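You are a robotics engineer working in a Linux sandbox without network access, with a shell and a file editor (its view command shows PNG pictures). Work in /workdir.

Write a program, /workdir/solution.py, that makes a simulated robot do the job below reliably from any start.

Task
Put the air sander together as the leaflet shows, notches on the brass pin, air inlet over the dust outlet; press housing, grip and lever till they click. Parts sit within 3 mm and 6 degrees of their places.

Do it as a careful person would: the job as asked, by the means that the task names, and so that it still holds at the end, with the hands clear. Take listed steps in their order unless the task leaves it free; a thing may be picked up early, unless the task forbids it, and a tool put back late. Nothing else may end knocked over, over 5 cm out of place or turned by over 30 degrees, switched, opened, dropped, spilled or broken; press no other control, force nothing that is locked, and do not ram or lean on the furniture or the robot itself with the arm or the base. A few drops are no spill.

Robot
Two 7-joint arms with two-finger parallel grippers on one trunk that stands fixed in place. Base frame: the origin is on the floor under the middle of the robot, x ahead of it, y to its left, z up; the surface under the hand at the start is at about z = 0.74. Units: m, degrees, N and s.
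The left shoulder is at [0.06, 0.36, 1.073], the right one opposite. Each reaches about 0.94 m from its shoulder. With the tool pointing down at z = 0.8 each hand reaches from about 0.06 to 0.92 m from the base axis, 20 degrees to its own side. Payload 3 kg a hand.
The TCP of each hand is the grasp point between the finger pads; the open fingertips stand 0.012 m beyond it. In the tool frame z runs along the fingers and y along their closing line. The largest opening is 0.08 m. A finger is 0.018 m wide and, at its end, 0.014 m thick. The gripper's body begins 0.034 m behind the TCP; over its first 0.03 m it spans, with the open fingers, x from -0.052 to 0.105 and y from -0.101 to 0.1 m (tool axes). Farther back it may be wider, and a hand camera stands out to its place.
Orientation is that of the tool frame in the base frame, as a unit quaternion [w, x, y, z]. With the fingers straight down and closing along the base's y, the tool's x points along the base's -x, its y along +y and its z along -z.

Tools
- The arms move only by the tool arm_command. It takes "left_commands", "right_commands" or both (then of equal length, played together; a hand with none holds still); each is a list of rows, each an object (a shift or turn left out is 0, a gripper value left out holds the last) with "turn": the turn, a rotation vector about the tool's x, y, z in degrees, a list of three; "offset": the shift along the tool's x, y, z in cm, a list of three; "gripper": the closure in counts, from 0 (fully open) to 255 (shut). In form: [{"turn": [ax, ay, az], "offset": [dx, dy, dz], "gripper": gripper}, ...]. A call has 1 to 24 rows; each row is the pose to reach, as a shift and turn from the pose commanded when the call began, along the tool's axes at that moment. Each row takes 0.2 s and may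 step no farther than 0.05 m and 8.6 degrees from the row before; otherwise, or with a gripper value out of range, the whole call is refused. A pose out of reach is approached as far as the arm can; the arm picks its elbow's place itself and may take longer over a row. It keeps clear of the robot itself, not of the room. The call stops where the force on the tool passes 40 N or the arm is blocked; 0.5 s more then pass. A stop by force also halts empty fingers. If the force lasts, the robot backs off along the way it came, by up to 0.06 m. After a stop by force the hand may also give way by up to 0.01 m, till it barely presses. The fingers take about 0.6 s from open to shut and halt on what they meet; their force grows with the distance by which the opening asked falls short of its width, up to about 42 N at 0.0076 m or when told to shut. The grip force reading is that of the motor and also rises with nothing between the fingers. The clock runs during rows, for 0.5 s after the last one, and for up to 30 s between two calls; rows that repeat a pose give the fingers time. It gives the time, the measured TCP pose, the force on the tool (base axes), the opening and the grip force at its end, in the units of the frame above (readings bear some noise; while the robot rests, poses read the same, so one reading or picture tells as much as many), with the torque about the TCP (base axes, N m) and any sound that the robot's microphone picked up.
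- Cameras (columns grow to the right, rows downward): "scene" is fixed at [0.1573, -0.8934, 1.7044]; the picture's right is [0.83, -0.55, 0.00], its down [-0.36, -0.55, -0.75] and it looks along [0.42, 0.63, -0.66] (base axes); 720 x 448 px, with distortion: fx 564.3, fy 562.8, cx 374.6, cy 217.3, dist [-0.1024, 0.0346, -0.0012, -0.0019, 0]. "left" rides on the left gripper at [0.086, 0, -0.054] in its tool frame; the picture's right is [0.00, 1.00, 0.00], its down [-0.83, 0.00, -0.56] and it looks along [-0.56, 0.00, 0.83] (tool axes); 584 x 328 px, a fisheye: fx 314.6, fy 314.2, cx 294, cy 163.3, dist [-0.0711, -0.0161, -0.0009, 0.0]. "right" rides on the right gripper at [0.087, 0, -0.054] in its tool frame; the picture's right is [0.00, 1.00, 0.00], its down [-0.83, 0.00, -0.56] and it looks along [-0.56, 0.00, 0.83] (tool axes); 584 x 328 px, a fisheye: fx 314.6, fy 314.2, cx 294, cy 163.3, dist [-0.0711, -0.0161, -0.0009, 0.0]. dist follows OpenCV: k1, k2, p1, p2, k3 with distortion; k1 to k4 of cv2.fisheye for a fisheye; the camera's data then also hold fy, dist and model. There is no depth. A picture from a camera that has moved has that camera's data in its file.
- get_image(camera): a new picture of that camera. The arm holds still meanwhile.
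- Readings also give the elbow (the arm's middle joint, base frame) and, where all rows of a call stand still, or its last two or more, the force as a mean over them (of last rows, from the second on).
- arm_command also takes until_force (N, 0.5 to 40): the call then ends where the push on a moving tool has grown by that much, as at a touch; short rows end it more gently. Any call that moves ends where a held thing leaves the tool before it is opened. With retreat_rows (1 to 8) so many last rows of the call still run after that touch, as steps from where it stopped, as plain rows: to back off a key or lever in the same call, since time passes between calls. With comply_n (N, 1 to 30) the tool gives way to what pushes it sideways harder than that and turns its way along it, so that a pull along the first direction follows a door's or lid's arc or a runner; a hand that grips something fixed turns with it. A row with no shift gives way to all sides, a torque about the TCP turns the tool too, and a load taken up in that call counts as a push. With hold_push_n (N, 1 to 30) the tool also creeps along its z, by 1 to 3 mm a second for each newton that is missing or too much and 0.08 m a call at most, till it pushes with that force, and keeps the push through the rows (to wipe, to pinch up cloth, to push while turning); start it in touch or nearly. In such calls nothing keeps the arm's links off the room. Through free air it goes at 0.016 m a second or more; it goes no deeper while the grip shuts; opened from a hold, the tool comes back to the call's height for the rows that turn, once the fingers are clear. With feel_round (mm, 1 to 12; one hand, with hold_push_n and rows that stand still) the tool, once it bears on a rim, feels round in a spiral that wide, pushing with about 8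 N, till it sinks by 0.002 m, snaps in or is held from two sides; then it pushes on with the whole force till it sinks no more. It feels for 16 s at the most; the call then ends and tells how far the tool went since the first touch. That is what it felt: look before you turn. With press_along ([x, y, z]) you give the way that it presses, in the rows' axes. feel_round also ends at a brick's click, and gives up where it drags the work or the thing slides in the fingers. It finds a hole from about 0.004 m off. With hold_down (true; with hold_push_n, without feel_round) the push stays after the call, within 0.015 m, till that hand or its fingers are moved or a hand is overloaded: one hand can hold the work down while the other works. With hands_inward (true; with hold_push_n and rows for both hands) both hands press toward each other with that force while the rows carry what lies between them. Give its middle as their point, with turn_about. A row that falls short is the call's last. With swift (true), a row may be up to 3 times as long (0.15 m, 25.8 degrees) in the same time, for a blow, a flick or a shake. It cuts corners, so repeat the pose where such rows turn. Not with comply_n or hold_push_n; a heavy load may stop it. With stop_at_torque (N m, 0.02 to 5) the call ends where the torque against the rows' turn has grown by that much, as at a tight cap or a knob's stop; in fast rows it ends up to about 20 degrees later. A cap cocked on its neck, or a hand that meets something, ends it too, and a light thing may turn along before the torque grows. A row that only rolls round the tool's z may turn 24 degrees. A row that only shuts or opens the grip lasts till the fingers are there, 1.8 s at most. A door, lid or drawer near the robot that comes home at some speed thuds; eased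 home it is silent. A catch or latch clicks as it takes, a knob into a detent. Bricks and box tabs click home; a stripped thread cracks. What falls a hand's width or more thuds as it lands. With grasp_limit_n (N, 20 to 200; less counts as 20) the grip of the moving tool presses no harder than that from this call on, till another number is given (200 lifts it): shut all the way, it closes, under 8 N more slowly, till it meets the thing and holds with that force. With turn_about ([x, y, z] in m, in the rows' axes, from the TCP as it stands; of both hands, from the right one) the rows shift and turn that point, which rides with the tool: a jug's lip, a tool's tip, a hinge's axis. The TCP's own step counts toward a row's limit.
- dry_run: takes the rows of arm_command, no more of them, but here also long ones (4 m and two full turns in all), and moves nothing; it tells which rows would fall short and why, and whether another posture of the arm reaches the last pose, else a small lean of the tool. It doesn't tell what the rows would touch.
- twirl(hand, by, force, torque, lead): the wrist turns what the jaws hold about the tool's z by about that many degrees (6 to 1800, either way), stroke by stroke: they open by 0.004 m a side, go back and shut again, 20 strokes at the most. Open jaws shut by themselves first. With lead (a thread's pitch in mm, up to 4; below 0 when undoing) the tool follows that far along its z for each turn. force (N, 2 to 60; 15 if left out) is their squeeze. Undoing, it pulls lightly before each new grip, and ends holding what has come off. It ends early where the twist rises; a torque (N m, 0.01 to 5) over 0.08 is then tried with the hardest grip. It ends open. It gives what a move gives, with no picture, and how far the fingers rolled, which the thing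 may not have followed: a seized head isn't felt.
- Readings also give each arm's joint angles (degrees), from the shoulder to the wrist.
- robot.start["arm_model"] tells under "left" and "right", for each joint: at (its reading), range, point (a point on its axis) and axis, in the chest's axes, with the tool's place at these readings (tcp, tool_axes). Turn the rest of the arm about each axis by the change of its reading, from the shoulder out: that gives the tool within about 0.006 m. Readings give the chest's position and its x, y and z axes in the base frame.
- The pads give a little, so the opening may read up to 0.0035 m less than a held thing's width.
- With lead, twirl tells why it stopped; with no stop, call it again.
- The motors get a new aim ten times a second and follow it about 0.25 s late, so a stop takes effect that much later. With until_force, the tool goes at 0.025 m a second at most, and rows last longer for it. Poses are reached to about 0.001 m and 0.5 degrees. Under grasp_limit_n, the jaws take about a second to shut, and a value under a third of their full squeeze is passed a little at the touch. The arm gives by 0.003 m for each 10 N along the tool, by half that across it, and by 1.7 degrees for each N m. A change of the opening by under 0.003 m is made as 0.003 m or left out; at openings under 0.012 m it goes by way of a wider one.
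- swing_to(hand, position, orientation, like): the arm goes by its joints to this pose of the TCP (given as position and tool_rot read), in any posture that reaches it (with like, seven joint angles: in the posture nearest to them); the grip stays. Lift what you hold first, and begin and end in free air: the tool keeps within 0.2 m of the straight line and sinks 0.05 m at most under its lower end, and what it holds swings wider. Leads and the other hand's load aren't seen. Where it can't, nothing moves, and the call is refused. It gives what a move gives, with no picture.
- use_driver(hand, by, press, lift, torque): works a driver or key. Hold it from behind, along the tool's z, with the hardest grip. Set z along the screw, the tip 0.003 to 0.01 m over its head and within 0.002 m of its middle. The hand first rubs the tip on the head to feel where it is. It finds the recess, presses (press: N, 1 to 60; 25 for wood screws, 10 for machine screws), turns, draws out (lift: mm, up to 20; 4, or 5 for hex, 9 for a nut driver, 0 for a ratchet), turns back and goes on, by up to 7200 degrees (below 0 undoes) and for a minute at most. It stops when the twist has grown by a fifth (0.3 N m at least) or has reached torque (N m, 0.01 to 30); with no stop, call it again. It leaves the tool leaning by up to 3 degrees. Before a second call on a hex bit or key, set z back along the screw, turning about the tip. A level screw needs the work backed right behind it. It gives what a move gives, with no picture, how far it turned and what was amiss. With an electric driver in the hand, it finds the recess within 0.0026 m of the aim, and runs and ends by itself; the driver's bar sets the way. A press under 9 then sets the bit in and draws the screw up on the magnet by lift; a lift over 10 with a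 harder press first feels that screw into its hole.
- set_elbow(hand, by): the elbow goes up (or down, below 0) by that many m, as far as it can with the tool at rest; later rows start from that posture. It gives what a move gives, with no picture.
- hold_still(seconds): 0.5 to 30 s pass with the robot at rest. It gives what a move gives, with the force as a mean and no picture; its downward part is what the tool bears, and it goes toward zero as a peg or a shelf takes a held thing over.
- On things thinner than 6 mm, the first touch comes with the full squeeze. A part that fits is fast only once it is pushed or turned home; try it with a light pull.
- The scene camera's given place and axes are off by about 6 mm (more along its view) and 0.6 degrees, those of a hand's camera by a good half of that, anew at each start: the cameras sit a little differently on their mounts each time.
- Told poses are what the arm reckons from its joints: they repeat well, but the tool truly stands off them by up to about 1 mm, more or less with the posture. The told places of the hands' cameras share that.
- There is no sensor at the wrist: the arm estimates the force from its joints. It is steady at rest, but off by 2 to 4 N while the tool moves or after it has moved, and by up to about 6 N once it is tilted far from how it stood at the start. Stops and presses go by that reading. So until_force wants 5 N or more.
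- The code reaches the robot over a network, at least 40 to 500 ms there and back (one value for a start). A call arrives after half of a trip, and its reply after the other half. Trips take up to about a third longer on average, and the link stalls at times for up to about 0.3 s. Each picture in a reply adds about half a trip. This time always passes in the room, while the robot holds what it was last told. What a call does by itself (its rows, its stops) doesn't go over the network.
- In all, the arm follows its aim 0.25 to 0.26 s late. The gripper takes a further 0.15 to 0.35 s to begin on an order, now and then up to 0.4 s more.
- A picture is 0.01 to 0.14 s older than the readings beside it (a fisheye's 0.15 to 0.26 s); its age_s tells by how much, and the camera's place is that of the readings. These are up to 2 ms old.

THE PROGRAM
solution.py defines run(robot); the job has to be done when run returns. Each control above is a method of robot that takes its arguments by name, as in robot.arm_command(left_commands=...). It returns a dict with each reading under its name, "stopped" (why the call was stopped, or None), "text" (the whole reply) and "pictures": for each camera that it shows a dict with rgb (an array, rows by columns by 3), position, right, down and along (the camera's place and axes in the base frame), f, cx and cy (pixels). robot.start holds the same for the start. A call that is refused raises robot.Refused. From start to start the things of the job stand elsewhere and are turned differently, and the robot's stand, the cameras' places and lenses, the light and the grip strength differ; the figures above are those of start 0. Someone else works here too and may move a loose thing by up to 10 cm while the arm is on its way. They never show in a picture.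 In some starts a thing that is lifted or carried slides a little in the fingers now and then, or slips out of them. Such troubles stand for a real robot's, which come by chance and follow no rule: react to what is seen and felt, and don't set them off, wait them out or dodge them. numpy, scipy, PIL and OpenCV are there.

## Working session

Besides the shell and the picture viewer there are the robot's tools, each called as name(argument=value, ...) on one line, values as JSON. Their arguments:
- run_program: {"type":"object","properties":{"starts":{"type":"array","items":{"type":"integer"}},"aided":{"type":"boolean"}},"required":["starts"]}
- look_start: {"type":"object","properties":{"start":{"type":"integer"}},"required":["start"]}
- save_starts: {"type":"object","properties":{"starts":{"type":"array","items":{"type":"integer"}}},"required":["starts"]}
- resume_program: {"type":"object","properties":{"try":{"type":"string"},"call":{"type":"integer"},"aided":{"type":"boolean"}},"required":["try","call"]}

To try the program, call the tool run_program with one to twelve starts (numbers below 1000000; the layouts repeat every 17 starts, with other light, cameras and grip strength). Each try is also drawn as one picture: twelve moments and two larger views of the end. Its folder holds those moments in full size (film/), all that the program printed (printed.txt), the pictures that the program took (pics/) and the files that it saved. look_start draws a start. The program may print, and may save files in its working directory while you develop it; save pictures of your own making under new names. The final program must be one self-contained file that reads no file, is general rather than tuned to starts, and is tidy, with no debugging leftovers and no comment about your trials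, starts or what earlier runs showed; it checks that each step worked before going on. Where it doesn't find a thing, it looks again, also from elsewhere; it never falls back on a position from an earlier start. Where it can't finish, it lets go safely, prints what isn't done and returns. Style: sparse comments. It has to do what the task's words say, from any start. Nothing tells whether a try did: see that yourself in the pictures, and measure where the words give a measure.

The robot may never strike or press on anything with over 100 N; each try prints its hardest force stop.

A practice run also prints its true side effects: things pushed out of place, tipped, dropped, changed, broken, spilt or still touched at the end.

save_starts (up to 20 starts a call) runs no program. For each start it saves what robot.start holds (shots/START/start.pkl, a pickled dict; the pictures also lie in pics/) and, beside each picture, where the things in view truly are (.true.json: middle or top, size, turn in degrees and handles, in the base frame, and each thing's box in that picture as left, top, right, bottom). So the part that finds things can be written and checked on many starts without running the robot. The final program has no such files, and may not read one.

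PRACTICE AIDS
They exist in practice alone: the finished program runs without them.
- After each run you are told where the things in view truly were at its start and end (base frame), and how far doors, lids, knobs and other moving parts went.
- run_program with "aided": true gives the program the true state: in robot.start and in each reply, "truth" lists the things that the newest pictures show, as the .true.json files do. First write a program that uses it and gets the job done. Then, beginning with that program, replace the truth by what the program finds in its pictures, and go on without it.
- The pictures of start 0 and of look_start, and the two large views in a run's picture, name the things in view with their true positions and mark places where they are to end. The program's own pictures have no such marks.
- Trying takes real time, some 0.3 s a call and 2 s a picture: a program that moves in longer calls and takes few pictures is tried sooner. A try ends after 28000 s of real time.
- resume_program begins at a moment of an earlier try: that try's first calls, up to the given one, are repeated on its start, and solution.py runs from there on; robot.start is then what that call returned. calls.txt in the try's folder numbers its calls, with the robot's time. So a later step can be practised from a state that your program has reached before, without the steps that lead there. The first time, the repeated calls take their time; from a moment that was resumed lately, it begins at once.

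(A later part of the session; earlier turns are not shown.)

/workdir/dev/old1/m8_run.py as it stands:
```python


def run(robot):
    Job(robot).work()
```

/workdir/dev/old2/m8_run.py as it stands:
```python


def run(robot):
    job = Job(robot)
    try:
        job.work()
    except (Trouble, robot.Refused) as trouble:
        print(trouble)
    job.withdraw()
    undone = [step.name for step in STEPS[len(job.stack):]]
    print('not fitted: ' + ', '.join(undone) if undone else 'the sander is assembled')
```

```bash
cd /workdir/dev; sed -n 1,430p m7_job.py
```

```text
# ---------------------------------------------------------------- the bench and the hands on it

class Thing:
    """A loose part.

    One that is in doubt has to be seen from two sides; one whose pose is rough is moved to open mat before it is fitted.
    """

    def __init__(self, kind, pose, in_doubt=False, staged=False):
        self.kind = kind
        self.pose = pose
        self.in_doubt = in_doubt
        self.staged = staged
        self.rough = self.askew
        self.put_off = 0

    @property
    def middle(self):
        return self.pose @ middle_of(self.kind)

    @property
    def askew(self):
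        return askew(self.kind, self.pose)


class Load:
    """A part in the fingers."""

    def __init__(self, kind, held, grip):
        self.kind = kind
        self.held = self.first_held = held
        self.grip = grip
        self.width = grip.width
        self.steady = True
        self.marks = moved(held, vane_tip_edges(carry(inverse(held), place_of(MOUNT)))) if kind == 'vane' else None

    def learn(self, view):
        """Notes how the part looks in the fingers while it still rests where it was taken."""
        pose, share = fit(EDGES[self.kind], view.hand @ self.held, [view], (1.5, 1.5, 0, 0, 0, 2), (4, 3, 2))
        if share > 0.6:
            self.held = self.first_held = inverse(view.hand) @ pose
        self.marks = learn_edges(view, partial(held_edges, self.kind), self.held)

    def follow(self, view):
        """Measures how the part has shifted in the fingers since then; a large shift is mostly a slide downward."""
        measure = partial(fit, lambda eye: self.marks, self.held @ inverse(self.first_held), [view],
                          reaches=(11, 6, 4, 3, 2, 2), held=True)
        vane = self.kind == 'vane'
        sigma = {'vane': (1.5, 0.5, 0, 0, 0, 0), 'lever': (2, 0.2, 2, 0, 3, 0)}.get(self.kind, (2, 0.2, 2, 0.3, 2, 3))
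        slide, share = measure(sigma)
        if slide[0 if vane else 2, 3] < -1.1 * MM:
            slide, share = measure((0.4, sigma[1], 4, *sigma[3:]))
        self.steady = share > 0.45 and np.linalg.norm(place_of(slide)) < 6 * MM and lean(slide) < 3.5
        if share > (0.8 if vane else 0.4):
            self.held = slide @ self.first_held
            overlap = self.held[2, 3] / MM + HEIGHTS[self.kind] + 12
            if overlap < 3.5 or (vane and slide[0, 3] > 1.8 * MM):
                raise Trouble(f'the {self.kind} has slid in the fingers')

    def solids(self, hand):
        return solids_of(self.kind, hand @ self.held)


class Bench:
    """Knows where everything is, and moves the hands about to look."""

    def __init__(self, robot):
        self.arms = [Arm(robot, side) for side in HANDS]
        self.loose = []
        self.base = None
        self.stack = []
        self.stand = None
        self.furniture = np.zeros((0, 3))
        self.screens = []
        self.spots = np.zeros((0, 2))
        self.surveys = 0
        self.duds = []
        self.last_seen = None

    def stack_solids(self):
        return [solid for kind, seat in self.stack for solid in solids_of(kind, self.base @ seat)]

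    def sander_solids(self):
        return [] if self.base is None else solids_of('base', self.base) + self.stack_solids()

    def loose_solids(self, without=()):
        return [solid for thing in self.loose if thing not in without for solid in solids_of(thing.kind, thing.pose)]

    def posts(self, level):
        """The shaft and the pin above a height in mm."""
        return [carry(self.base, np.maximum(post, (-1, -1, level * MM))) for post in (SHAFT, PIN)]

    def obstacles(self, without=()):
        things = [(thing.kind, thing.pose) for thing in self.loose if thing not in without]
        things += [('stand', self.stand), ('base', self.base), *((kind, self.base @ seat) for kind, seat in self.stack)]
        return np.vstack([self.furniture, *(carry(pose, SKINS[kind]) for kind, pose in things if pose is not None)])

    def lookalikes(self, kind, without=()):
        """Solids that cover whatever might be taken for a part of this kind."""
        solids = self.screens + self.loose_solids(without)
        if kind == 'vane':
            return solids + [carry(self.base @ seat, block((-6, 6), (-1.5, 1.5), (22, 25)))
                             for other, seat in self.stack if other == kind]
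        sander = self.sander_solids()
        return solids + {'plate': sander[2:], 'rotor': sander[2:], 'cylinder': sander, 'grip': sander[:2]}.get(kind, [])

    def missing(self, kind):
        return COUNTS[kind] - sum(thing.kind == kind for thing in self.loose) - sum(entry[0] == kind for entry in self.stack)

    def on_sander(self, pose):
        return self.base is not None and apart(pose, self.base) < 60 * MM

    def on_stand(self, thing):
        return self.stand is not None and np.all(np.abs((inverse(self.stand) @ thing.middle)[:2, 3]) < (101 * MM, 23.5 * MM))

    def pockets(self):
        return [] if self.stand is None else [self.stand @ pocket for pocket in POCKETS]

    def pocket_of(self, thing):
        upright = thing.kind == 'vane' and not thing.askew
        return next((pocket for pocket in self.pockets() if upright and apart(pocket, thing.pose) < 5 * MM), None)

    def park(self, arm):
        if not arm.parked:
            self.cross(arm, RESTS[arm.side])

    def cross(self, arm, target):
        """Lifts the hand to cruising height and takes it over to the target, round the leaflet."""
        if arm.aim[2, 3] < CRUISE - MM:
            with suppress(FellShort):
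                if arm.aim[2, 3] < TABLE + 0.08:
                    arm.move(arm.aim @ shift(z=40 * MM), 15)
            with suppress(FellShort):
                arm.move(raised(arm.aim, (CRUISE - arm.aim[2, 3]) / MM))
        target = raised(target, max(0.0, CRUISE - target[2, 3]) / MM)
        if min(clearance(pose, 80, self.furniture) for pose in arm.line(target, 30)) < 20:
            nearest = min(arm.aim[0, 3], target[0, 3], 0.72) - 0.1
            for end in (arm.aim, target):
                arm.swing(shift(nearest - end[0, 3]) @ end)
        arm.swing(target)

    def travel(self, arm, target, opening=None):
        for other in self.arms:
            if other is not arm:
                self.park(other)
        try:
            if apart(arm.aim, target) > 12 * MM or angle_between(arm.aim, target) > 12:
                self.cross(arm, target)
            arm.move(target, 10 if target[2, 3] < min(CRUISE, arm.aim[2, 3]) else 25, opening)
        except Dropped:
            raise
        except Trouble:
            arm.snags.append(target)
            raise

    def views_of(self, place, height, arms=None, tried=None, distance=0):
        """Takes pictures of a place from about this height, each from another side; yields (arm, view)."""
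        tried = [] if tried is None else tried

        def ease(option):
            arm, yaw, back, pose = option
            if any(angle_between(pose, old) < 50 for old in tried):
                return math.inf
            opposite = bool(tried) and angle_between(pose, tried[-1]) > 125
            return arm.strain(pose) + abs(back - distance) / 25 + abs(wrap(yaw)) / 90 + 2 * arm.parked + opposite

        def sight(option):
            return crowding(clearance(option[3], 80, points) - 10) + 4 * self.screened(place, option[3])

        ahead = 0.68 * (height + 54) - 86
        options = [(arm, yaw, back, shift(*place) @ turn(yaw) @ shift(-(ahead + back) * MM, 0, height * MM))
                   for arm in arms or self.arms for yaw in range(0, 360, 30) for back in (0, 50, 100)]
        while True:
            points = self.obstacles()
            option, _ = cheapest(options, ease, sight)
            if option is None:
                return
            arm, _, _, pose = option
            tried.append(pose)
            try:
                self.travel(arm, pose, None if arm.load else 80)
            except FellShort:
                continue
            yield arm, arm.look()

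    def screened(self, place, hand):
        """Whether the sander stands between the hand's camera and a place beside it."""
        if self.base is None or apart(shift(*place), self.base) < 30 * MM:
            return False
        x, y, z = carry(inverse(self.base), np.linspace(place, place_of(hand @ MOUNT), 30)).T / MM
        return bool(np.any((np.hypot(x, y) < 45) & (z > 25) & (z < 110)))

    def survey(self):
        """Looks over the whole bench and notes where everything is; each time from slightly other places."""
        views, again = [], self.surveys
        self.surveys += 1
        for arm, spots in zip(self.arms[::-1], (((0.62, -0.28), (0.38, -0.25)),
                                                ((0.38, 0.28), (0.38, 0.0), (0.62, 0.0), (0.62, 0.3)))):
            for x, y in spots:
                self.travel(arm, shift(x - 0.04 * math.sin(again), y + 0.06 * math.sin(2 * again), TABLE + 0.3), 80)
                views.append(arm.look())
        self.update(*views)
        self.map_bench(views)
        return views

    def map_bench(self, views):
        self.furniture, self.screens, self.spots = furniture(views, self.sander_solids() + self.loose_solids())

    def letdowns(self, pose):
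        """How often a part was looked for in vain at this place."""
        return sum(apart(pose, dud) < 15 * MM for dud in self.duds)

    def move_stand(self, pose):
        for thing in filter(self.on_stand, self.loose):
            thing.pose = pose @ inverse(self.stand) @ thing.pose
        self.stand = pose

    def update_stand(self, view):
        """Brings the stand's pose up to date with a view, and notes the vanes that it shows in the pockets."""
        pose, trust = find_stand(view, self.stand, self.sander_solids())
        if pose is None:
            return
        if self.stand is None or trust > 0.6 or apart(pose, self.stand) > 15 * MM:
            self.move_stand(pose)
        for pocket in POCKETS:
            vane = Thing('vane', self.stand @ pocket)
            known = any(apart(thing.middle, vane.pose) < 8 * MM for thing in self.loose)
            if not known and self.missing('vane') > 0 and pocket_fill(view, pose @ pocket) > 0.7 and self.letdowns(vane.pose) < 2:
                self.loose.append(vane)

    def update(self, *views):
        """Brings the places of the base, the stand and the loose parts up to date with these views."""
        found = merge([sighting for view in views for sighting in detect(view)])
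        for _, pose, trust in [sighting for sighting in found if sighting[0] == 'base'][:1]:
            if self.base is None or (apart(pose, self.base) > 8 * MM and trust > 0.3):
                self.base = pose
        for kind, pose, trust in found:
            if kind == 'base' or trust < 0.27 or self.on_sander(pose) or self.letdowns(pose) > 1:
                continue
            seen = Thing(kind, pose, in_doubt=bool(self.stack) and kind in TWO_FACED)
            known = sorted((thing for thing in self.loose if thing.kind == kind), key=lambda thing: apart(thing.pose, pose))
            if known and apart(known[0].middle, seen.middle) < (25 if known[0].askew else 8) * MM:
                continue
            gone = [thing for thing in known if apart(thing.pose, pose) < 0.15 and any(self.vacated(view, thing) for view in views)]
            if self.missing(kind) > 0 and not gone:
                self.loose.append(seen)
            elif gone or (COUNTS[kind] == 1 and known and trust > 0.6 and len(views) == 1):
                thing = (gone or known)[0]
                thing.pose, thing.in_doubt, thing.rough = pose, thing.in_doubt or thing.rough, False
        for view in sorted(views, key=lambda view: -find_stand(view)[1]) if len(views) > 1 else views:
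            self.update_stand(view)

    def vacated(self, view, thing):
        hidden = self.sander_solids() + self.loose_solids([other for other in self.loose if other.kind == thing.kind])
        pixels = view.project(carry(thing.pose, ring(1, HEIGHTS[thing.kind])))
        return (not thing.askew and in_mask(view.unhidden(hidden, view.clear), pixels).all()
                and settle(thing.kind, thing.pose, view)[1] < 0.45)

    def confirm(self, thing, view):
        """Refines the pose of a part that rests in the usual way, a vane in its pocket; tells whether it does."""
        pocket = self.pocket_of(thing)
        if thing.askew or (thing.kind == 'vane' and pocket is None):
            return False
        pose, share = settle(thing.kind, thing.pose if pocket is None else pocket, view, 6 if pocket is None else 4, True)
        if share < 0.7 or (pocket is not None and not pocket_fill(view, pocket) > 0.6):
            return False
        thing.pose = pose
        if thing.kind in ('plate', 'cylinder'):
            notched, plainness = find_notch(view, pose, HEIGHTS[thing.kind])
            return plainness > 0.15 and angle_between(notched, pose) < 6
        return True

    def relocate(self, thing, views):
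        """Finds from two views how a part lies; tells whether it is there."""
        kind = thing.kind
        others = [other for other in self.loose if other is not thing]
        for pocket in self.pockets() if kind == 'vane' else ():
            if (apart(pocket, thing.middle) < 30 * MM and all(apart(pocket, other.middle) > 8 * MM for other in others)
                    and all(pocket_fill(view, pocket) > 0.8 and settle(kind, pocket, view)[1] > 0.7 for view in views)):
                thing.pose = pocket
                return True
        pose, share = locate(kind, place_of(thing.middle), views, self.lookalikes(kind, (thing,)))
        if share < (0.58 if kind == 'housing' or self.letdowns(thing.middle) else 0.7):
            return False
        if kind in REVERSIBLE and pose[2, 2] < 0:
            pose = pose @ turned_over(kind)
        gap = (lowest(kind, pose) - TABLE) / MM - 6 * self.on_stand(Thing(kind, pose))
        if gap > 70 and not self.on_sander(pose):
            return False
        thing.pose = raised(pose, -gap if abs(gap) < 4 else 0)
        return True

    def inspect(self, thing):
        """Looks closely at a part till its pose is certain; tells whether it is there."""
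        kind, middle, views = thing.kind, thing.middle, []
        if self.on_sander(middle):
            looks = self.views_of(place_of(middle), 100, distance=100 * (COLOURS[kind] not in ('red', 'teal')))
        else:
            looks = self.views_of(np.array([*middle[:2, 3], TABLE]), 115 + HEIGHTS[kind])
        certain = located = False
        for _, view in itertools.islice(looks, 3):
            views.append(view)
            self.update(view)
            if apart(thing.middle, middle) > 45 * MM:
                return self.inspect(thing)
            certain = not thing.in_doubt and self.confirm(thing, view)
            if not certain and len(views) > 1:
                if self.relocate(thing, views[-2:]):
                    located, thing.in_doubt = True, False
                    certain = kind == 'vane' or thing.askew or self.confirm(thing, view)
                elif not located and self.vacated(view, thing):
                    break
                else:
                    certain = len(views) > 2 and self.confirm(thing, view)
            if certain:
                break
        thing.in_doubt, thing.rough = False, thing.askew or not certain
        if not (certain or located):
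            self.loose.remove(thing)
            self.duds.append(middle)
        return certain or located

    def follow_hunches(self, kind, views):
        """Looks closely wherever these views show the colour of a missing part; tells whether it was found."""
        spots = [shift(*spot) for spot in hunches(kind, views, self.lookalikes(kind), self.last_seen, self.base)]
        spots = sorted(spots, key=self.letdowns)[:3] + [self.base @ STEPS[len(self.stack)].seat @ shift(z=25 * MM)]
        for spot in spots:
            if self.missing(kind) > 0 and self.letdowns(spot) < 2:
                self.loose.append(Thing(kind, spot @ turn(0, 0, 90) @ inverse(middle_of(kind)), in_doubt=True))
                self.inspect(self.loose[-1])
        return self.missing(kind) <= 0

    def search(self, kind):
        """Looks for a missing part from high up: first round where it was last seen, then all over the bench."""
        views = []
        for _, view in itertools.islice(self.views_of(np.array([*self.last_seen[:2], TABLE]), 290), 3):
            views.append(view)
            self.update(view)
            if self.missing(kind) <= 0:
                return
        for _ in range(2):
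            if self.follow_hunches(kind, views):
                return
            views = views + self.survey()
        self.follow_hunches(kind, views)

    def find(self, kind):
        """A part of this kind with its pose made certain; one that has strayed comes first."""
        for _ in range(6):
            if self.missing(kind) > 0:
                self.search(kind)
            choices = [thing for thing in self.loose if thing.kind == kind]
            if not choices:
                break
            thing = min(choices, key=lambda thing: (not self.on_sander(thing.pose), thing.put_off, not thing.staged,
                                                    self.pocket_of(thing) is not None, thing.pose[0, 3] - 0.2 * thing.pose[1, 3]))
            self.last_seen = place_of(thing.middle)
            if self.inspect(thing):
                return thing
        raise Missing(f'no {kind} can be found')

    def calibrate(self, arm):
        """Finds how the camera sits on the hand, and the bench's height, from views all round the base."""
        views, poses = [], []
        middle = shift(*place_of(self.base)) @ turn(easy_yaw(arm.side, raised(self.base, 130)))
        for yaw, ahead, up, pitch in ((0, 0, 210, 0), (-120, 0, 135, 0), (-60, 0, 135, 0), (-40, -40, 150, -25),
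                                      (0, 0, 135, 0), (40, 30, 150, 20), (60, -40, 150, -25), (120, 0, 135, 0)):
            pose = middle @ turn(yaw) @ shift(ahead * MM, 0, up * MM) @ turn(0, pitch)
            if reaches(arm.side, pose) and clearance(pose, 80, self.obstacles()) > 15:
                if views:
                    arm.swing(pose)
                self.travel(arm, pose)
                views.append(arm.look())
                guess = sweep(views[-1], bare_base_edges, self.base, 12, step=2)
                found, share = fit(bare_base_edges, guess, views[-1:], (5, 5, 5, 1, 1, 0))
                if share < 0.5:
                    raise Trouble('the base is not where it was')
                poses.append(found)
        if len(views) < 4:
            raise Trouble('there is no room to look at the base')
        yaws = range(0, 360, 3)
        yaw = yaws[np.argmax([sum(contrast(view, pointer_edges, pose @ turn(yaw))[0] for view, pose in zip(views, poses))
                              for yaw in yaws])]
        base, share = calibrate_camera(views, [pose @ turn(yaw) for pose in poses], self.base @ turn(yaw))
        if share < 0.7:
            arm.mounting[:] = 0
            raise Trouble('the views of the base do not agree')
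        arm.set_height_error(base[2, 3] - TABLE)
        self.base = on_table('base', base[:2, 3], heading(base))

    def locate_base(self, view, hidden=()):
        """Refines the base's pose from a view; tells whether it is about where it was thought to be."""
        hidden = [*hidden, *self.stack_solids()]
        for span in (0, 9):
            guess = sweep(view, base_edges, self.base, span, step=1.5, hidden=hidden)
            pose, share = fit(base_edges, guess, [view], (3, 3, 0, 0, 0, 1), (6, 3, 2), hidden)
            if share > 0.7:
                self.base = pose
                return True
        return False

    def find_base(self, arm):
        """Looks for the base from above and from several sides, after it has moved."""
        for _, view in self.views_of(place_of(self.base), 250, [arm]):
            hidden = arm.load.solids(view.hand) if arm.load else []
            for _, pose, _ in merge(detect(view, ('base',), hidden))[:1]:
                self.base = pose
                if self.locate_base(view, hidden) and contrast(view, outlet_edges, self.base, hidden=hidden)[0] > 0.6:
                    return
        raise Trouble('the base cannot be found')


# ---------------------------------------------------------------- the job

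class Job(Bench):
    def __init__(self, robot):
        super().__init__(robot)
        self.brought = False
        self.jams = 0
        self.drawn = 0.0

    def best_grip(self, thing, grips, step=None, without=(), sequel=lambda grip: 0):
        """The easiest of these grips, as (arm, grip with its whole cost), or None; a step's seat has to be in reach too."""
        points = self.obstacles((thing, *without))
        points = points[np.linalg.norm(points[:, :2] - thing.pose[:2, 3], axis=1) < 0.3]
        snug = step is None or thing.kind == 'vane' or self.on_sander(thing.pose)

        def reach(option):
```

```bash
cd /workdir/dev; sed -n 431,860p m7_job.py; cat m8_run.py
```

```text
            arm, grip = option
            return arm.strain(thing.pose @ grip.pick) if headroom(thing.pose @ grip.pick, grip.opening) > 0 else math.inf

        def room(option):
            (arm, grip), hand = option, thing.pose @ option[1].pick
            return crowding(min(clearance(hand, grip.opening, points, grip.width if snug else None), arm.wrist_gap(hand, points)))

        def onward(option):
            arm, grip = option
            if step is None:
                return misfit(thing.kind, grip)
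            placing = self.base @ step.seat @ turn(grip.twirl) @ inverse(grip.held)
            return arm.strain(placing) + crowding(clearance(placing, 80, self.furniture))

        option, cost = cheapest(itertools.product(self.arms, grips), lambda option: option[1].cost + 1.5 * option[0].parked,
                                reach, onward, room, lambda option: sequel(option[1]))
        return option and (option[0], option[1]._replace(cost=cost))

    def way_to_take(self, thing, step, without=()):
        """The arm and grip that bring a part nearer to its seat, or None."""
        if thing.rough:
            return self.best_grip(thing, pinches(thing.kind, thing.pose), without=without, sequel=partial(righting_cost, thing.kind))
        return self.best_grip(thing, grips_to_fit(step, self.pocket_of(thing) is not None), step, without)

    def make_way(self, thing, step):
        """Moves what is in the way of a part, or else the part, to where the hand has room."""
        shifting = list(pinches(thing.kind, thing.pose))
        if thing.kind == 'vane' and thing.askew:
            shifting += scoops(thing.pose, 0 if self.stand is None else heading(self.stand))
        others = sorted((other for other in self.loose if other is not thing and not self.on_stand(other)),
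                        key=lambda other: apart(other.pose, thing.pose) - HEIGHTS[other.kind] * MM)[:3]
        way = self.best_grip(thing, shifting)
        if way is None:
            thing.put_off += 1
            for count, other in itertools.product((1, 3), others):
                without = (other, *others[1:count])
                if self.best_grip(thing, shifting, without=without):
                    break
            else:
                if thing.put_off > 1:
                    self.survey()
                raise Trouble(f'the {thing.kind} cannot be reached')
            if not self.inspect(other):
                return
            thing = other
            way = self.best_grip(thing, pinches(thing.kind, thing.pose))
            if way is None:
                raise Trouble(f'the {thing.kind} cannot be moved out of the way')
        self.pick(thing, *way)
        self.put_aside(way[0])

    def hardship(self, stand, step):
        """How hard the vanes on the stand would be to take if it stood in this pose."""
        present, total = self.stand, 0.0
        self.move_stand(stand)
        for thing in filter(self.on_stand, self.loose):
            way = self.way_to_take(thing, step)
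            total += min(way[1].cost, 40) if way else 40 if self.best_grip(thing, vane_pinches()) else 80
        self.move_stand(present)
        return total

    def draw_stand(self, step):
        """Slides the vane stand a little toward the robot if that gives the hand room; tells whether it did."""
        toward = -math.copysign(1, self.stand[0, 1])
        beside = self.loose_solids(list(filter(self.on_stand, self.loose))) + self.sander_solids()
        x, y, _ = carry(inverse(self.stand), np.vstack([self.furniture, *beside])).T / MM
        room = min([32 - self.drawn, *(toward * y[(np.abs(x) < 108) & (toward * y > 0)] - 28)])
        distance = min([0, *np.arange(room, 6, -6)],
                       key=lambda mm: self.hardship(self.stand @ shift(0, toward * mm * MM), step) + 10 * (mm > 0) + mm / 10)
        stand = Thing('stand', self.stand)
        way = self.best_grip(stand, stand_pinches())
        if not distance or way is None:
            return False
        arm, grip = way
        held = self.grasp(stand, arm, grip)
        self.drawn += distance
        arm.glide(shift(*stand.pose[:3, 1] * toward * distance * MM) @ arm.aim, 3, until_force=15)
        pose = arm.pose @ held
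        self.move_stand(on_table('stand', pose[:2, 3], heading(pose)))
        arm.let_go(grip.opening)
        return True

    def grasp(self, thing, arm, grip):
        """Closes the fingers on a thing after a last look at it; gives its pose in the hand."""
        kind = thing.kind
        self.travel(arm, thing.pose @ grip.pick @ shift(z=55 * MM), grip.opening)
        view = arm.look()
        if thing.askew or not self.on_sander(thing.pose):
            pose, share = settle(kind, thing.pose, view, 6 if kind == 'vane' else 3, rough=thing.rough)
            if share < (0.45 if thing.askew else 0.55) or apart(pose, thing.pose) > 7 * MM:
                arm.snags.append(arm.aim)
                thing.in_doubt = True
                raise Trouble(f'the {kind} is not where it was')
            if share > 0.8 or not thing.askew:
                thing.pose = pose if self.pocket_of(thing) is None else vane_foot(pose, view)
        else:
            seat = inverse(self.base) @ thing.pose
            if not self.locate_base(view, solids_of(kind, thing.pose)):
                arm.snags.append(arm.aim)
                self.find_base(arm)
                raise Trouble('the base is not where it was')
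            thing.pose = self.base @ seat
        hand = thing.pose @ grip.pick
        # For a vane that lies flat the fingertips go down till they touch.
        flat = kind == 'vane' and abs(grip.pick[1, 2]) > 0.7
        arm.snags.append(hand)
        arm.move(hand @ shift(z=26 * MM), 10)
        arm.home_in(hand @ shift(z=20 * MM), (0.4, 0.4))
        left = arm.lower(hand @ shift(z=-2.5 * MM * flat), 1.0 if flat else 2.5, 7, hand[:3, 2])
        if left > (4.5 if flat else 1.5 if kind == 'vane' else 3):
            raise Trouble(f'the hand met something on its way to the {kind}')
        held = inverse(arm.pose) @ hand @ grip.held
        held[1, 3] = grip.held[1, 3]
        self.close_on(arm, kind, grip)
        arm.snags.pop()
        return held

    def close_on(self, arm, kind, grip):
        # The palm grip is soft, so it gets only a light squeeze, and time to spring back.
        for opening in (54, 54) if kind == 'grip' else (0,):
            arm.set_opening(opening)
        slack = {'vane': 1.2, 'grip': 6.0}.get(kind, 3.0)
        if arm.squeeze < 1.5 or not -slack < arm.opening / MM - grip.width < slack + grip.play:
            arm.set_opening(grip.opening)
            raise Trouble(f'the fingers missed the {kind}')
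        for each in self.arms:
            each.clicked = False

    def pick(self, thing, arm, grip):
        arm.load = Load(thing.kind, self.grasp(thing, arm, grip), grip)
        if thing in self.loose:
            self.loose.remove(thing)
        if thing.kind != 'vane' and not thing.rough:
            arm.load.learn(arm.look())
        arm.move(raised(arm.aim, 60) if self.on_sander(thing.pose) else arm.aim @ shift(z=40 * MM), 6)

    def put_aside(self, arm):
        """Sets what the hand holds down on open mat, where it is easy to take again."""
        kind, held, points, opening = arm.load.kind, arm.load.held, self.obstacles(), arm.opening / MM + 24
        step = next(step for step in STEPS[len(self.stack):] if step.kind == kind)
        rest = setting_down(kind, held, opening)
        radius = np.linalg.norm(carry(rest, SKINS[kind])[:, :2], axis=1).max()
        tall = points[points[:, 2] > TABLE + 40 * MM]

        def site(spot):
            room = (np.linalg.norm(points[:, :2] - spot, axis=1).min() - radius) / MM
            far = np.linalg.norm(tall[:, :2] - spot, axis=1).min() / MM
            outlying = (max(0, np.linalg.norm(spot - SHOULDERS[arm.side][:2]) - 0.65) + max(0, 0.42 - spot[0])
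                        + max(0, abs(spot[1]) - 0.45))
            return (max(0, 200 - far) / 15 + max(0, 80 - room) / 15 + np.linalg.norm(spot - arm.aim[:2, 3]) / 0.1 + 30 * outlying
                    if room > 30 else math.inf)

        def lying(hand):
            pose = hand @ held
            if slant(kind, pose) < 15 and kind != 'vane':
                pose = on_table(kind, pose[:2, 3], heading(pose @ turned_over(kind) if pose[2, 2] < 0 else pose))
            return Thing(kind, pose, in_doubt=kind in TWO_FACED, staged=True)

        options = [(cost, shift(*spot) @ turn(yaw) @ rest @ inverse(held))
                   for spot, cost in itertools.islice(by_cost(self.spots, site), 60) for yaw in range(0, 360, 45)]
        ranked = by_cost(options, lambda option: option[0],
                         lambda option: max(arm.strain(option[1]), arm.strain(option[1] @ shift(z=55 * MM))),
                         lambda option: crowding(min(clearance(option[1], 80, points), arm.wrist_gap(option[1], points)) - 10))
        hands = [hand for (_, hand), _ in itertools.islice(ranked, 10)]
        if not hands:
            raise Trouble(f'there is no room to put the {kind} down')
        hand = next((hand for hand in hands if self.way_to_take(lying(hand), step)), hands[0])
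        self.travel(arm, raised(hand, 15))
        arm.lower(raised(hand, -5), 1.0, 6)
        self.loose.append(lying(hand))
        arm.let_go(opening)

    def hand_over(self, giver, step):
        """Passes a part in mid-air to the other hand, which takes it the right way up; gives that hand and its grip."""
        taker, load = next(arm for arm in self.arms if arm is not giver), giver.load

        def meeting(grip):
            hands = {giver: inverse(load.held), taker: grip.pick}
            return cheapest(meeting_poses(*(hands[arm] for arm in self.arms)),
                            lambda pose: sum((lean(pose @ hand) / 60) ** 4 for hand in hands.values()),
                            lambda pose: sum(arm.strain(pose @ hand) for arm, hand in hands.items()),
                            lambda pose: sum(arm.strain(pose @ hand @ shift(z=0.11)) for arm, hand in hands.items()))

        def onward(grip):
            return taker.strain(self.base @ step.seat @ turn(grip.twirl) @ inverse(grip.held)) if load.kind == 'vane' else 0

        grip, _ = way_to_pass(load.kind, load.grip, onward, lambda grip: meeting(grip)[1] / 4)
        if grip is None:
            raise Trouble(f'the {load.kind} cannot be passed on')
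        self.travel(giver, meeting(grip)[0] @ inverse(load.held))
        hand = giver.pose @ load.held @ grip.pick
        self.cross(taker, hand @ shift(z=110 * MM))
        leaving = taker
        try:
            taker.move(hand @ shift(z=100 * MM), 15, grip.opening)
            taker.snags.append(hand)
            taker.move(hand @ shift(z=40 * MM), 15)
            taker.home_in(hand @ shift(z=30 * MM), (0.4, 0.4))
            if taker.lower(hand, 1.5, 7, hand[:3, 2]) > 2:
                raise Trouble(f'the hands met in passing the {load.kind}')
            held = frame(grip.held[:3, :3], place_of(inverse(taker.pose) @ hand @ grip.held))
            held[1, 3] = grip.held[1, 3]
            self.close_on(taker, load.kind, grip)
            taker.snags.pop()
            taker.load, giver.load, leaving = Load(load.kind, held, grip), None, giver
            giver.set_opening(load.width + 10)
        finally:
            leaving.move(leaving.aim @ shift(z=110 * MM), 10)
        return taker, grip

    def aim_point(self, arm, step, twirl):
        """Where the held part has to go, from a view taken just above the sander."""
        load = arm.load
        # A lever that points at the camera hides what is below it.
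        asides = (70, -70, 70, -70) if step.kind == 'lever' and load.held[0, 0] > 0 else (0, 0, 50, -50)
        for aside in asides:
            above = raised(self.base @ step.seat @ turn(twirl) @ inverse(load.held), step.entry + 45) @ shift(0, aside * MM)
            if not reaches(arm.side, above) or clearance(above, 80, self.furniture) < 2:
                continue
            self.travel(arm, above)
            view = arm.look()
            load.follow(view)
            hidden = load.solids(view.hand)
            if not self.locate_base(view, hidden):
                self.find_base(arm)
            elif step.kind not in CARRIERS or self.refit(CARRIERS[step.kind], view, hidden):
                return self.seat_of(step) @ turn(twirl)
        raise Trouble(f'the seat of the {step.name} is out of sight or out of reach')

    def index_of(self, kind):
        return next(index for index, step in enumerate(STEPS) if step.kind == kind)

    def seat_of(self, step):
        if step.kind not in CARRIERS:
            return self.base @ step.seat
        index = self.index_of(CARRIERS[step.kind])
        return self.base @ self.stack[index][1] @ inverse(STEPS[index].seat) @ step.seat

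    def refit(self, kind, view, hidden=()):
        """Measures a fitted part anew; tells whether it could be seen."""
        index = self.index_of(kind)
        hidden = [*hidden, *(self.posts(75) if kind == 'rotor' else ())]
        pose, share = fit(EDGES[kind], self.base @ self.stack[index][1], [view], (1, 1, 0, 0, 0, 3), (4, 3, 2), hidden)
        if share > 0.5:
            self.stack[index] = (kind, inverse(self.base) @ pose)
        return share > 0.5

    def align_rotor(self, arm):
        """Turns the rotor back to its place by the held vane, which is engaged in it."""
        index = self.index_of('rotor')
        yaw = heading(self.stack[index][1])
        if abs(yaw) > 3:
            arm.glide(self.base @ turn(-yaw) @ inverse(self.base) @ arm.aim, 1, until_force=10)
            self.stack[index] = ('rotor', STEPS[index].seat)

    def align_cylinder(self):
        """Pinches the cylinder, which can swing about the pin, into line with the end plates."""
        step = STEPS[self.index_of('cylinder')]
        cylinder = Thing(step.kind, self.seat_of(step))
        way = self.best_grip(cylinder, [grip for grip in grips_to_fit(step) if abs(wrap(heading(grip.pick), 180)) < 35])
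        if way is not None:
            arm, grip = way
            self.grasp(cylinder, arm, grip)
            arm.let_go(grip.opening)

    def insert(self, arm, step, twirl):
        """Lowers the held part onto its seat; where it catches, aims anew a little to the side."""
        if step.kind == 'vane':
            tolerance, force, offsets = (0.5, 0.12), 7, [(0, 0), (0.3, 0), (0.9, 0.35), (-0.6, -0.35)]
        else:
            tolerance, force, offsets = (0.25, 0.25), 13, [(0, 0), (0, 0), (0, 0.8), (0, -0.8), (0.8, 0), (-0.8, 0)]
        for x, y in offsets:
            hand = self.aim_point(arm, step, twirl) @ turn(-twirl) @ shift(x * MM, y * MM) @ turn(twirl) @ inverse(arm.load.held)
            if apart(arm.aim, hand) > 20 * MM:
                arm.move(raised(hand, step.entry + 45), 20)
            arm.move(raised(hand, step.entry + 9), 10)
            arm.home_in(raised(hand, step.entry + 2), tolerance)
            left = arm.lower(raised(hand, step.release), 1.0 if step.entry < 30 else 1.5, force) + step.release
            if left < (step.release + 3 if step.kind == 'vane' else max(step.proud, step.release + 2.5)):
                if step.kind == 'vane':
                    self.align_rotor(arm)
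                return arm.let_go(arm.load.width + 12)
            arm.move(raised(arm.aim, step.entry + 6 - left), 4)
            if not arm.load.steady:
                break
        raise Trouble(f'the {step.name} does not go on')

    def on_axis(self, step, view):
        """The pose in which a view shows this step's part on its seat or above it, or None."""
        if step.kind == 'vane':
            self.refit('rotor', view)
            return self.seat_of(step) if in_slot(view, self.seat_of(step), self.posts(75)) else None
        shape, seat = partial(fitted_edges, step.kind, not self.stack), self.seat_of(step)
        yaws = {'rotor': range(-36, 36, 6), 'housing': range(-20, 21, 5)}.get(step.kind, (0,))
        turns = [turn(yaw) for yaw in yaws]
        if step.kind == 'bearing':
            turns += [turn(yaw, tilt) @ turn(-yaw) for tilt in (10, 20) for yaw in range(0, 360, 30)]
        shifts = np.mgrid[-1:2, -1:2, 0:step.entry + 3].reshape(3, -1).T * MM
        hidden = [] if step.kind in PRESSED else self.posts(min(PIN_TOP, step.seat[2, 3] / MM + HEIGHTS[step.kind]))
        scores = np.array([contrast(view, shape, seat @ way, shifts, hidden) - lean(way) / 400 for way in turns])
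        which, where = np.unravel_index((scores - 0.05 * (shifts[:, 2] > 2 * MM)).argmax(), scores.shape)
        tilt = 0.5 if shifts[where, 2] < 3 * MM and lean(turns[which]) < 1 else 4
        pose, share = fit(shape, shift(*shifts[where]) @ seat @ turns[which], [view], (0.6, 0.6, 3, tilt, tilt, 3),
                          (6, 4, 3, 2), hidden)
        return pose if share > (0.45 if step.kind == 'bearing' else 0.62) and pose[2, 3] > seat[2, 3] - 2.5 * MM else None

    def examine(self, step):
        """The pose of this step's part if it is on the sander, from up to three views."""
        near = [arm for arm in self.arms if apart(arm.aim, self.seat_of(step)) < 30 * MM and lean(arm.aim) < 10
                and 60 * MM < arm.aim[2, 3] - self.seat_of(step)[2, 3] < 0.14]
        others = self.views_of(place_of(self.seat_of(step)), 90 + HEIGHTS[step.kind], tried=[arm.aim for arm in near])
        for arm, view in itertools.islice(itertools.chain(((arm, arm.look()) for arm in near), others), 3):
            if not self.locate_base(view):
                self.find_base(arm)
            elif (pose := self.on_axis(step, view)) is not None:
                return pose
        return None

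    def is_on(self, step, pose):
        off = inverse(self.seat_of(step)) @ pose
        turned = abs(heading(off)) > 3 and step.kind in ('rotor', 'housing')
        return off[2, 3] < (step.proud + (step.kind in PRESSED)) * MM and not turned

    def press(self, step):
        """Presses a part home with the fingertips; on the bearing they straddle the shaft."""
        top = shift(*carry(self.seat_of(step), UP * (HEIGHTS[step.kind] + 12) * MM))
        options = [(arm, top @ turn(yaw)) for arm in self.arms for yaw in (heading(arm.aim), *range(0, 360, 45))]
        arm, top = min(options, key=lambda option: option[0].strain(option[1]) + 2 * option[0].parked
                       + angle_between(option[0].aim, option[1]) / 45 + crowding(clearance(option[1], 12, self.furniture)))
        self.travel(arm, raised(top, 25), 13 if step.kind == 'bearing' else 0)

        def home():
            return left < 2.4 if step.kind == 'bearing' else left < 3.2 and any(each.clicked for each in self.arms)

        left = arm.lower(raised(top, -4), 1.5, 6) - 4
        for force in (26, 36) if step.kind == 'bearing' else (18, 28, 36):
            if left < step.proud + 2 and not home():
                left = arm.lower(raised(top, -15), 1.0, force) - 15
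        arm.move(raised(top, 45), 10)
        if not home():
            self.jams += left > 2.4 and step.kind != 'bearing'
            raise Trouble(f'the {step.name} has not gone home')

    def advance(self, step):
        """Does the next thing that this step needs; tells whether its part is now fitted."""
        pose = self.examine(step) if self.brought else None
        self.brought = pose is not None
        if self.brought and self.jams > 1:
            self.jams = 0
            self.make_way(Thing(step.kind, pose), step)
            return False
        if self.brought and self.is_on(step, pose):
            if step.kind in PRESSED:
                self.press(step)
            self.stack.append((step.kind, step.seat))
            return True
        thing = Thing(step.kind, pose) if self.brought else self.find(step.kind)
        way = self.way_to_take(thing, step)
        if step.kind == 'vane' and (way is None or way[1].cost > 15) and self.on_stand(thing) and self.draw_stand(step):
            return False
        if way is None:
            self.make_way(thing, step)
            return False
        arm, grip = way
        if step.kind == 'housing' and not (self.brought or thing.rough):
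            self.align_cylinder()
        self.pick(thing, arm, grip)
        if thing.rough:
            if not rights_itself(step.kind, grip):
                arm, grip = self.hand_over(arm, step)
            if step.kind != 'vane':
                self.put_aside(arm)
                return False
        self.brought, self.last_seen = True, place_of(self.base)
        self.insert(arm, step, grip.twirl)
        return False

    def prepare(self):
        views = self.survey()
        if self.base is None:
            raise Trouble('the base cannot be found')
        for arm in self.arms:
            if not arm.mounting.any():
                self.calibrate(arm)
        # With the cameras calibrated, the same views give better places.
        self.last_seen, self.loose, self.stand = place_of(self.base), [], None
        self.update(*views)
        self.map_bench(views)
        return True

    def empty_hands(self):
        for arm in self.arms:
            if arm.load:
                self.put_aside(arm)

    def persist(self, action, tries):
        """Repeats an action, from whatever state the last try left, until it tells that it is done."""
        self.brought, self.jams, self.duds, searched = False, 0, [], False
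        for _ in range(tries):
            try:
                self.empty_hands()
                if action():
                    return
            except Missing:
                if searched:
                    raise
                self.brought, self.last_seen, self.duds, searched = True, place_of(self.base), [], True
            except Dropped as trouble:
                print(trouble)
                self.brought, self.last_seen = apart(shift(*trouble.place), self.base) < 0.12, trouble.place
            except SETBACKS as trouble:
                print(trouble)
        raise Trouble('it has not worked after many tries')

    def work(self):
        self.persist(self.prepare, 4)
        for step in STEPS:
            self.persist(partial(self.advance, step), 20)

    def withdraw(self):
        """Sets down whatever is held and takes the hands clear."""
        for action in (self.empty_hands, *(partial(self.park, arm) for arm in self.arms)):
            for _ in range(2):
                try:
                    action()
                    break
                except SETBACKS as trouble:
                    print(trouble)


def run(robot):
    job = Job(robot)
    try:
        job.work()
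    except Trouble as trouble:
        print(trouble)
    job.withdraw()
    undone = [step.name for step in STEPS[len(job.stack):]]
    print('not fitted: ' + ', '.join(undone) if undone else 'the sander is assembled')
```

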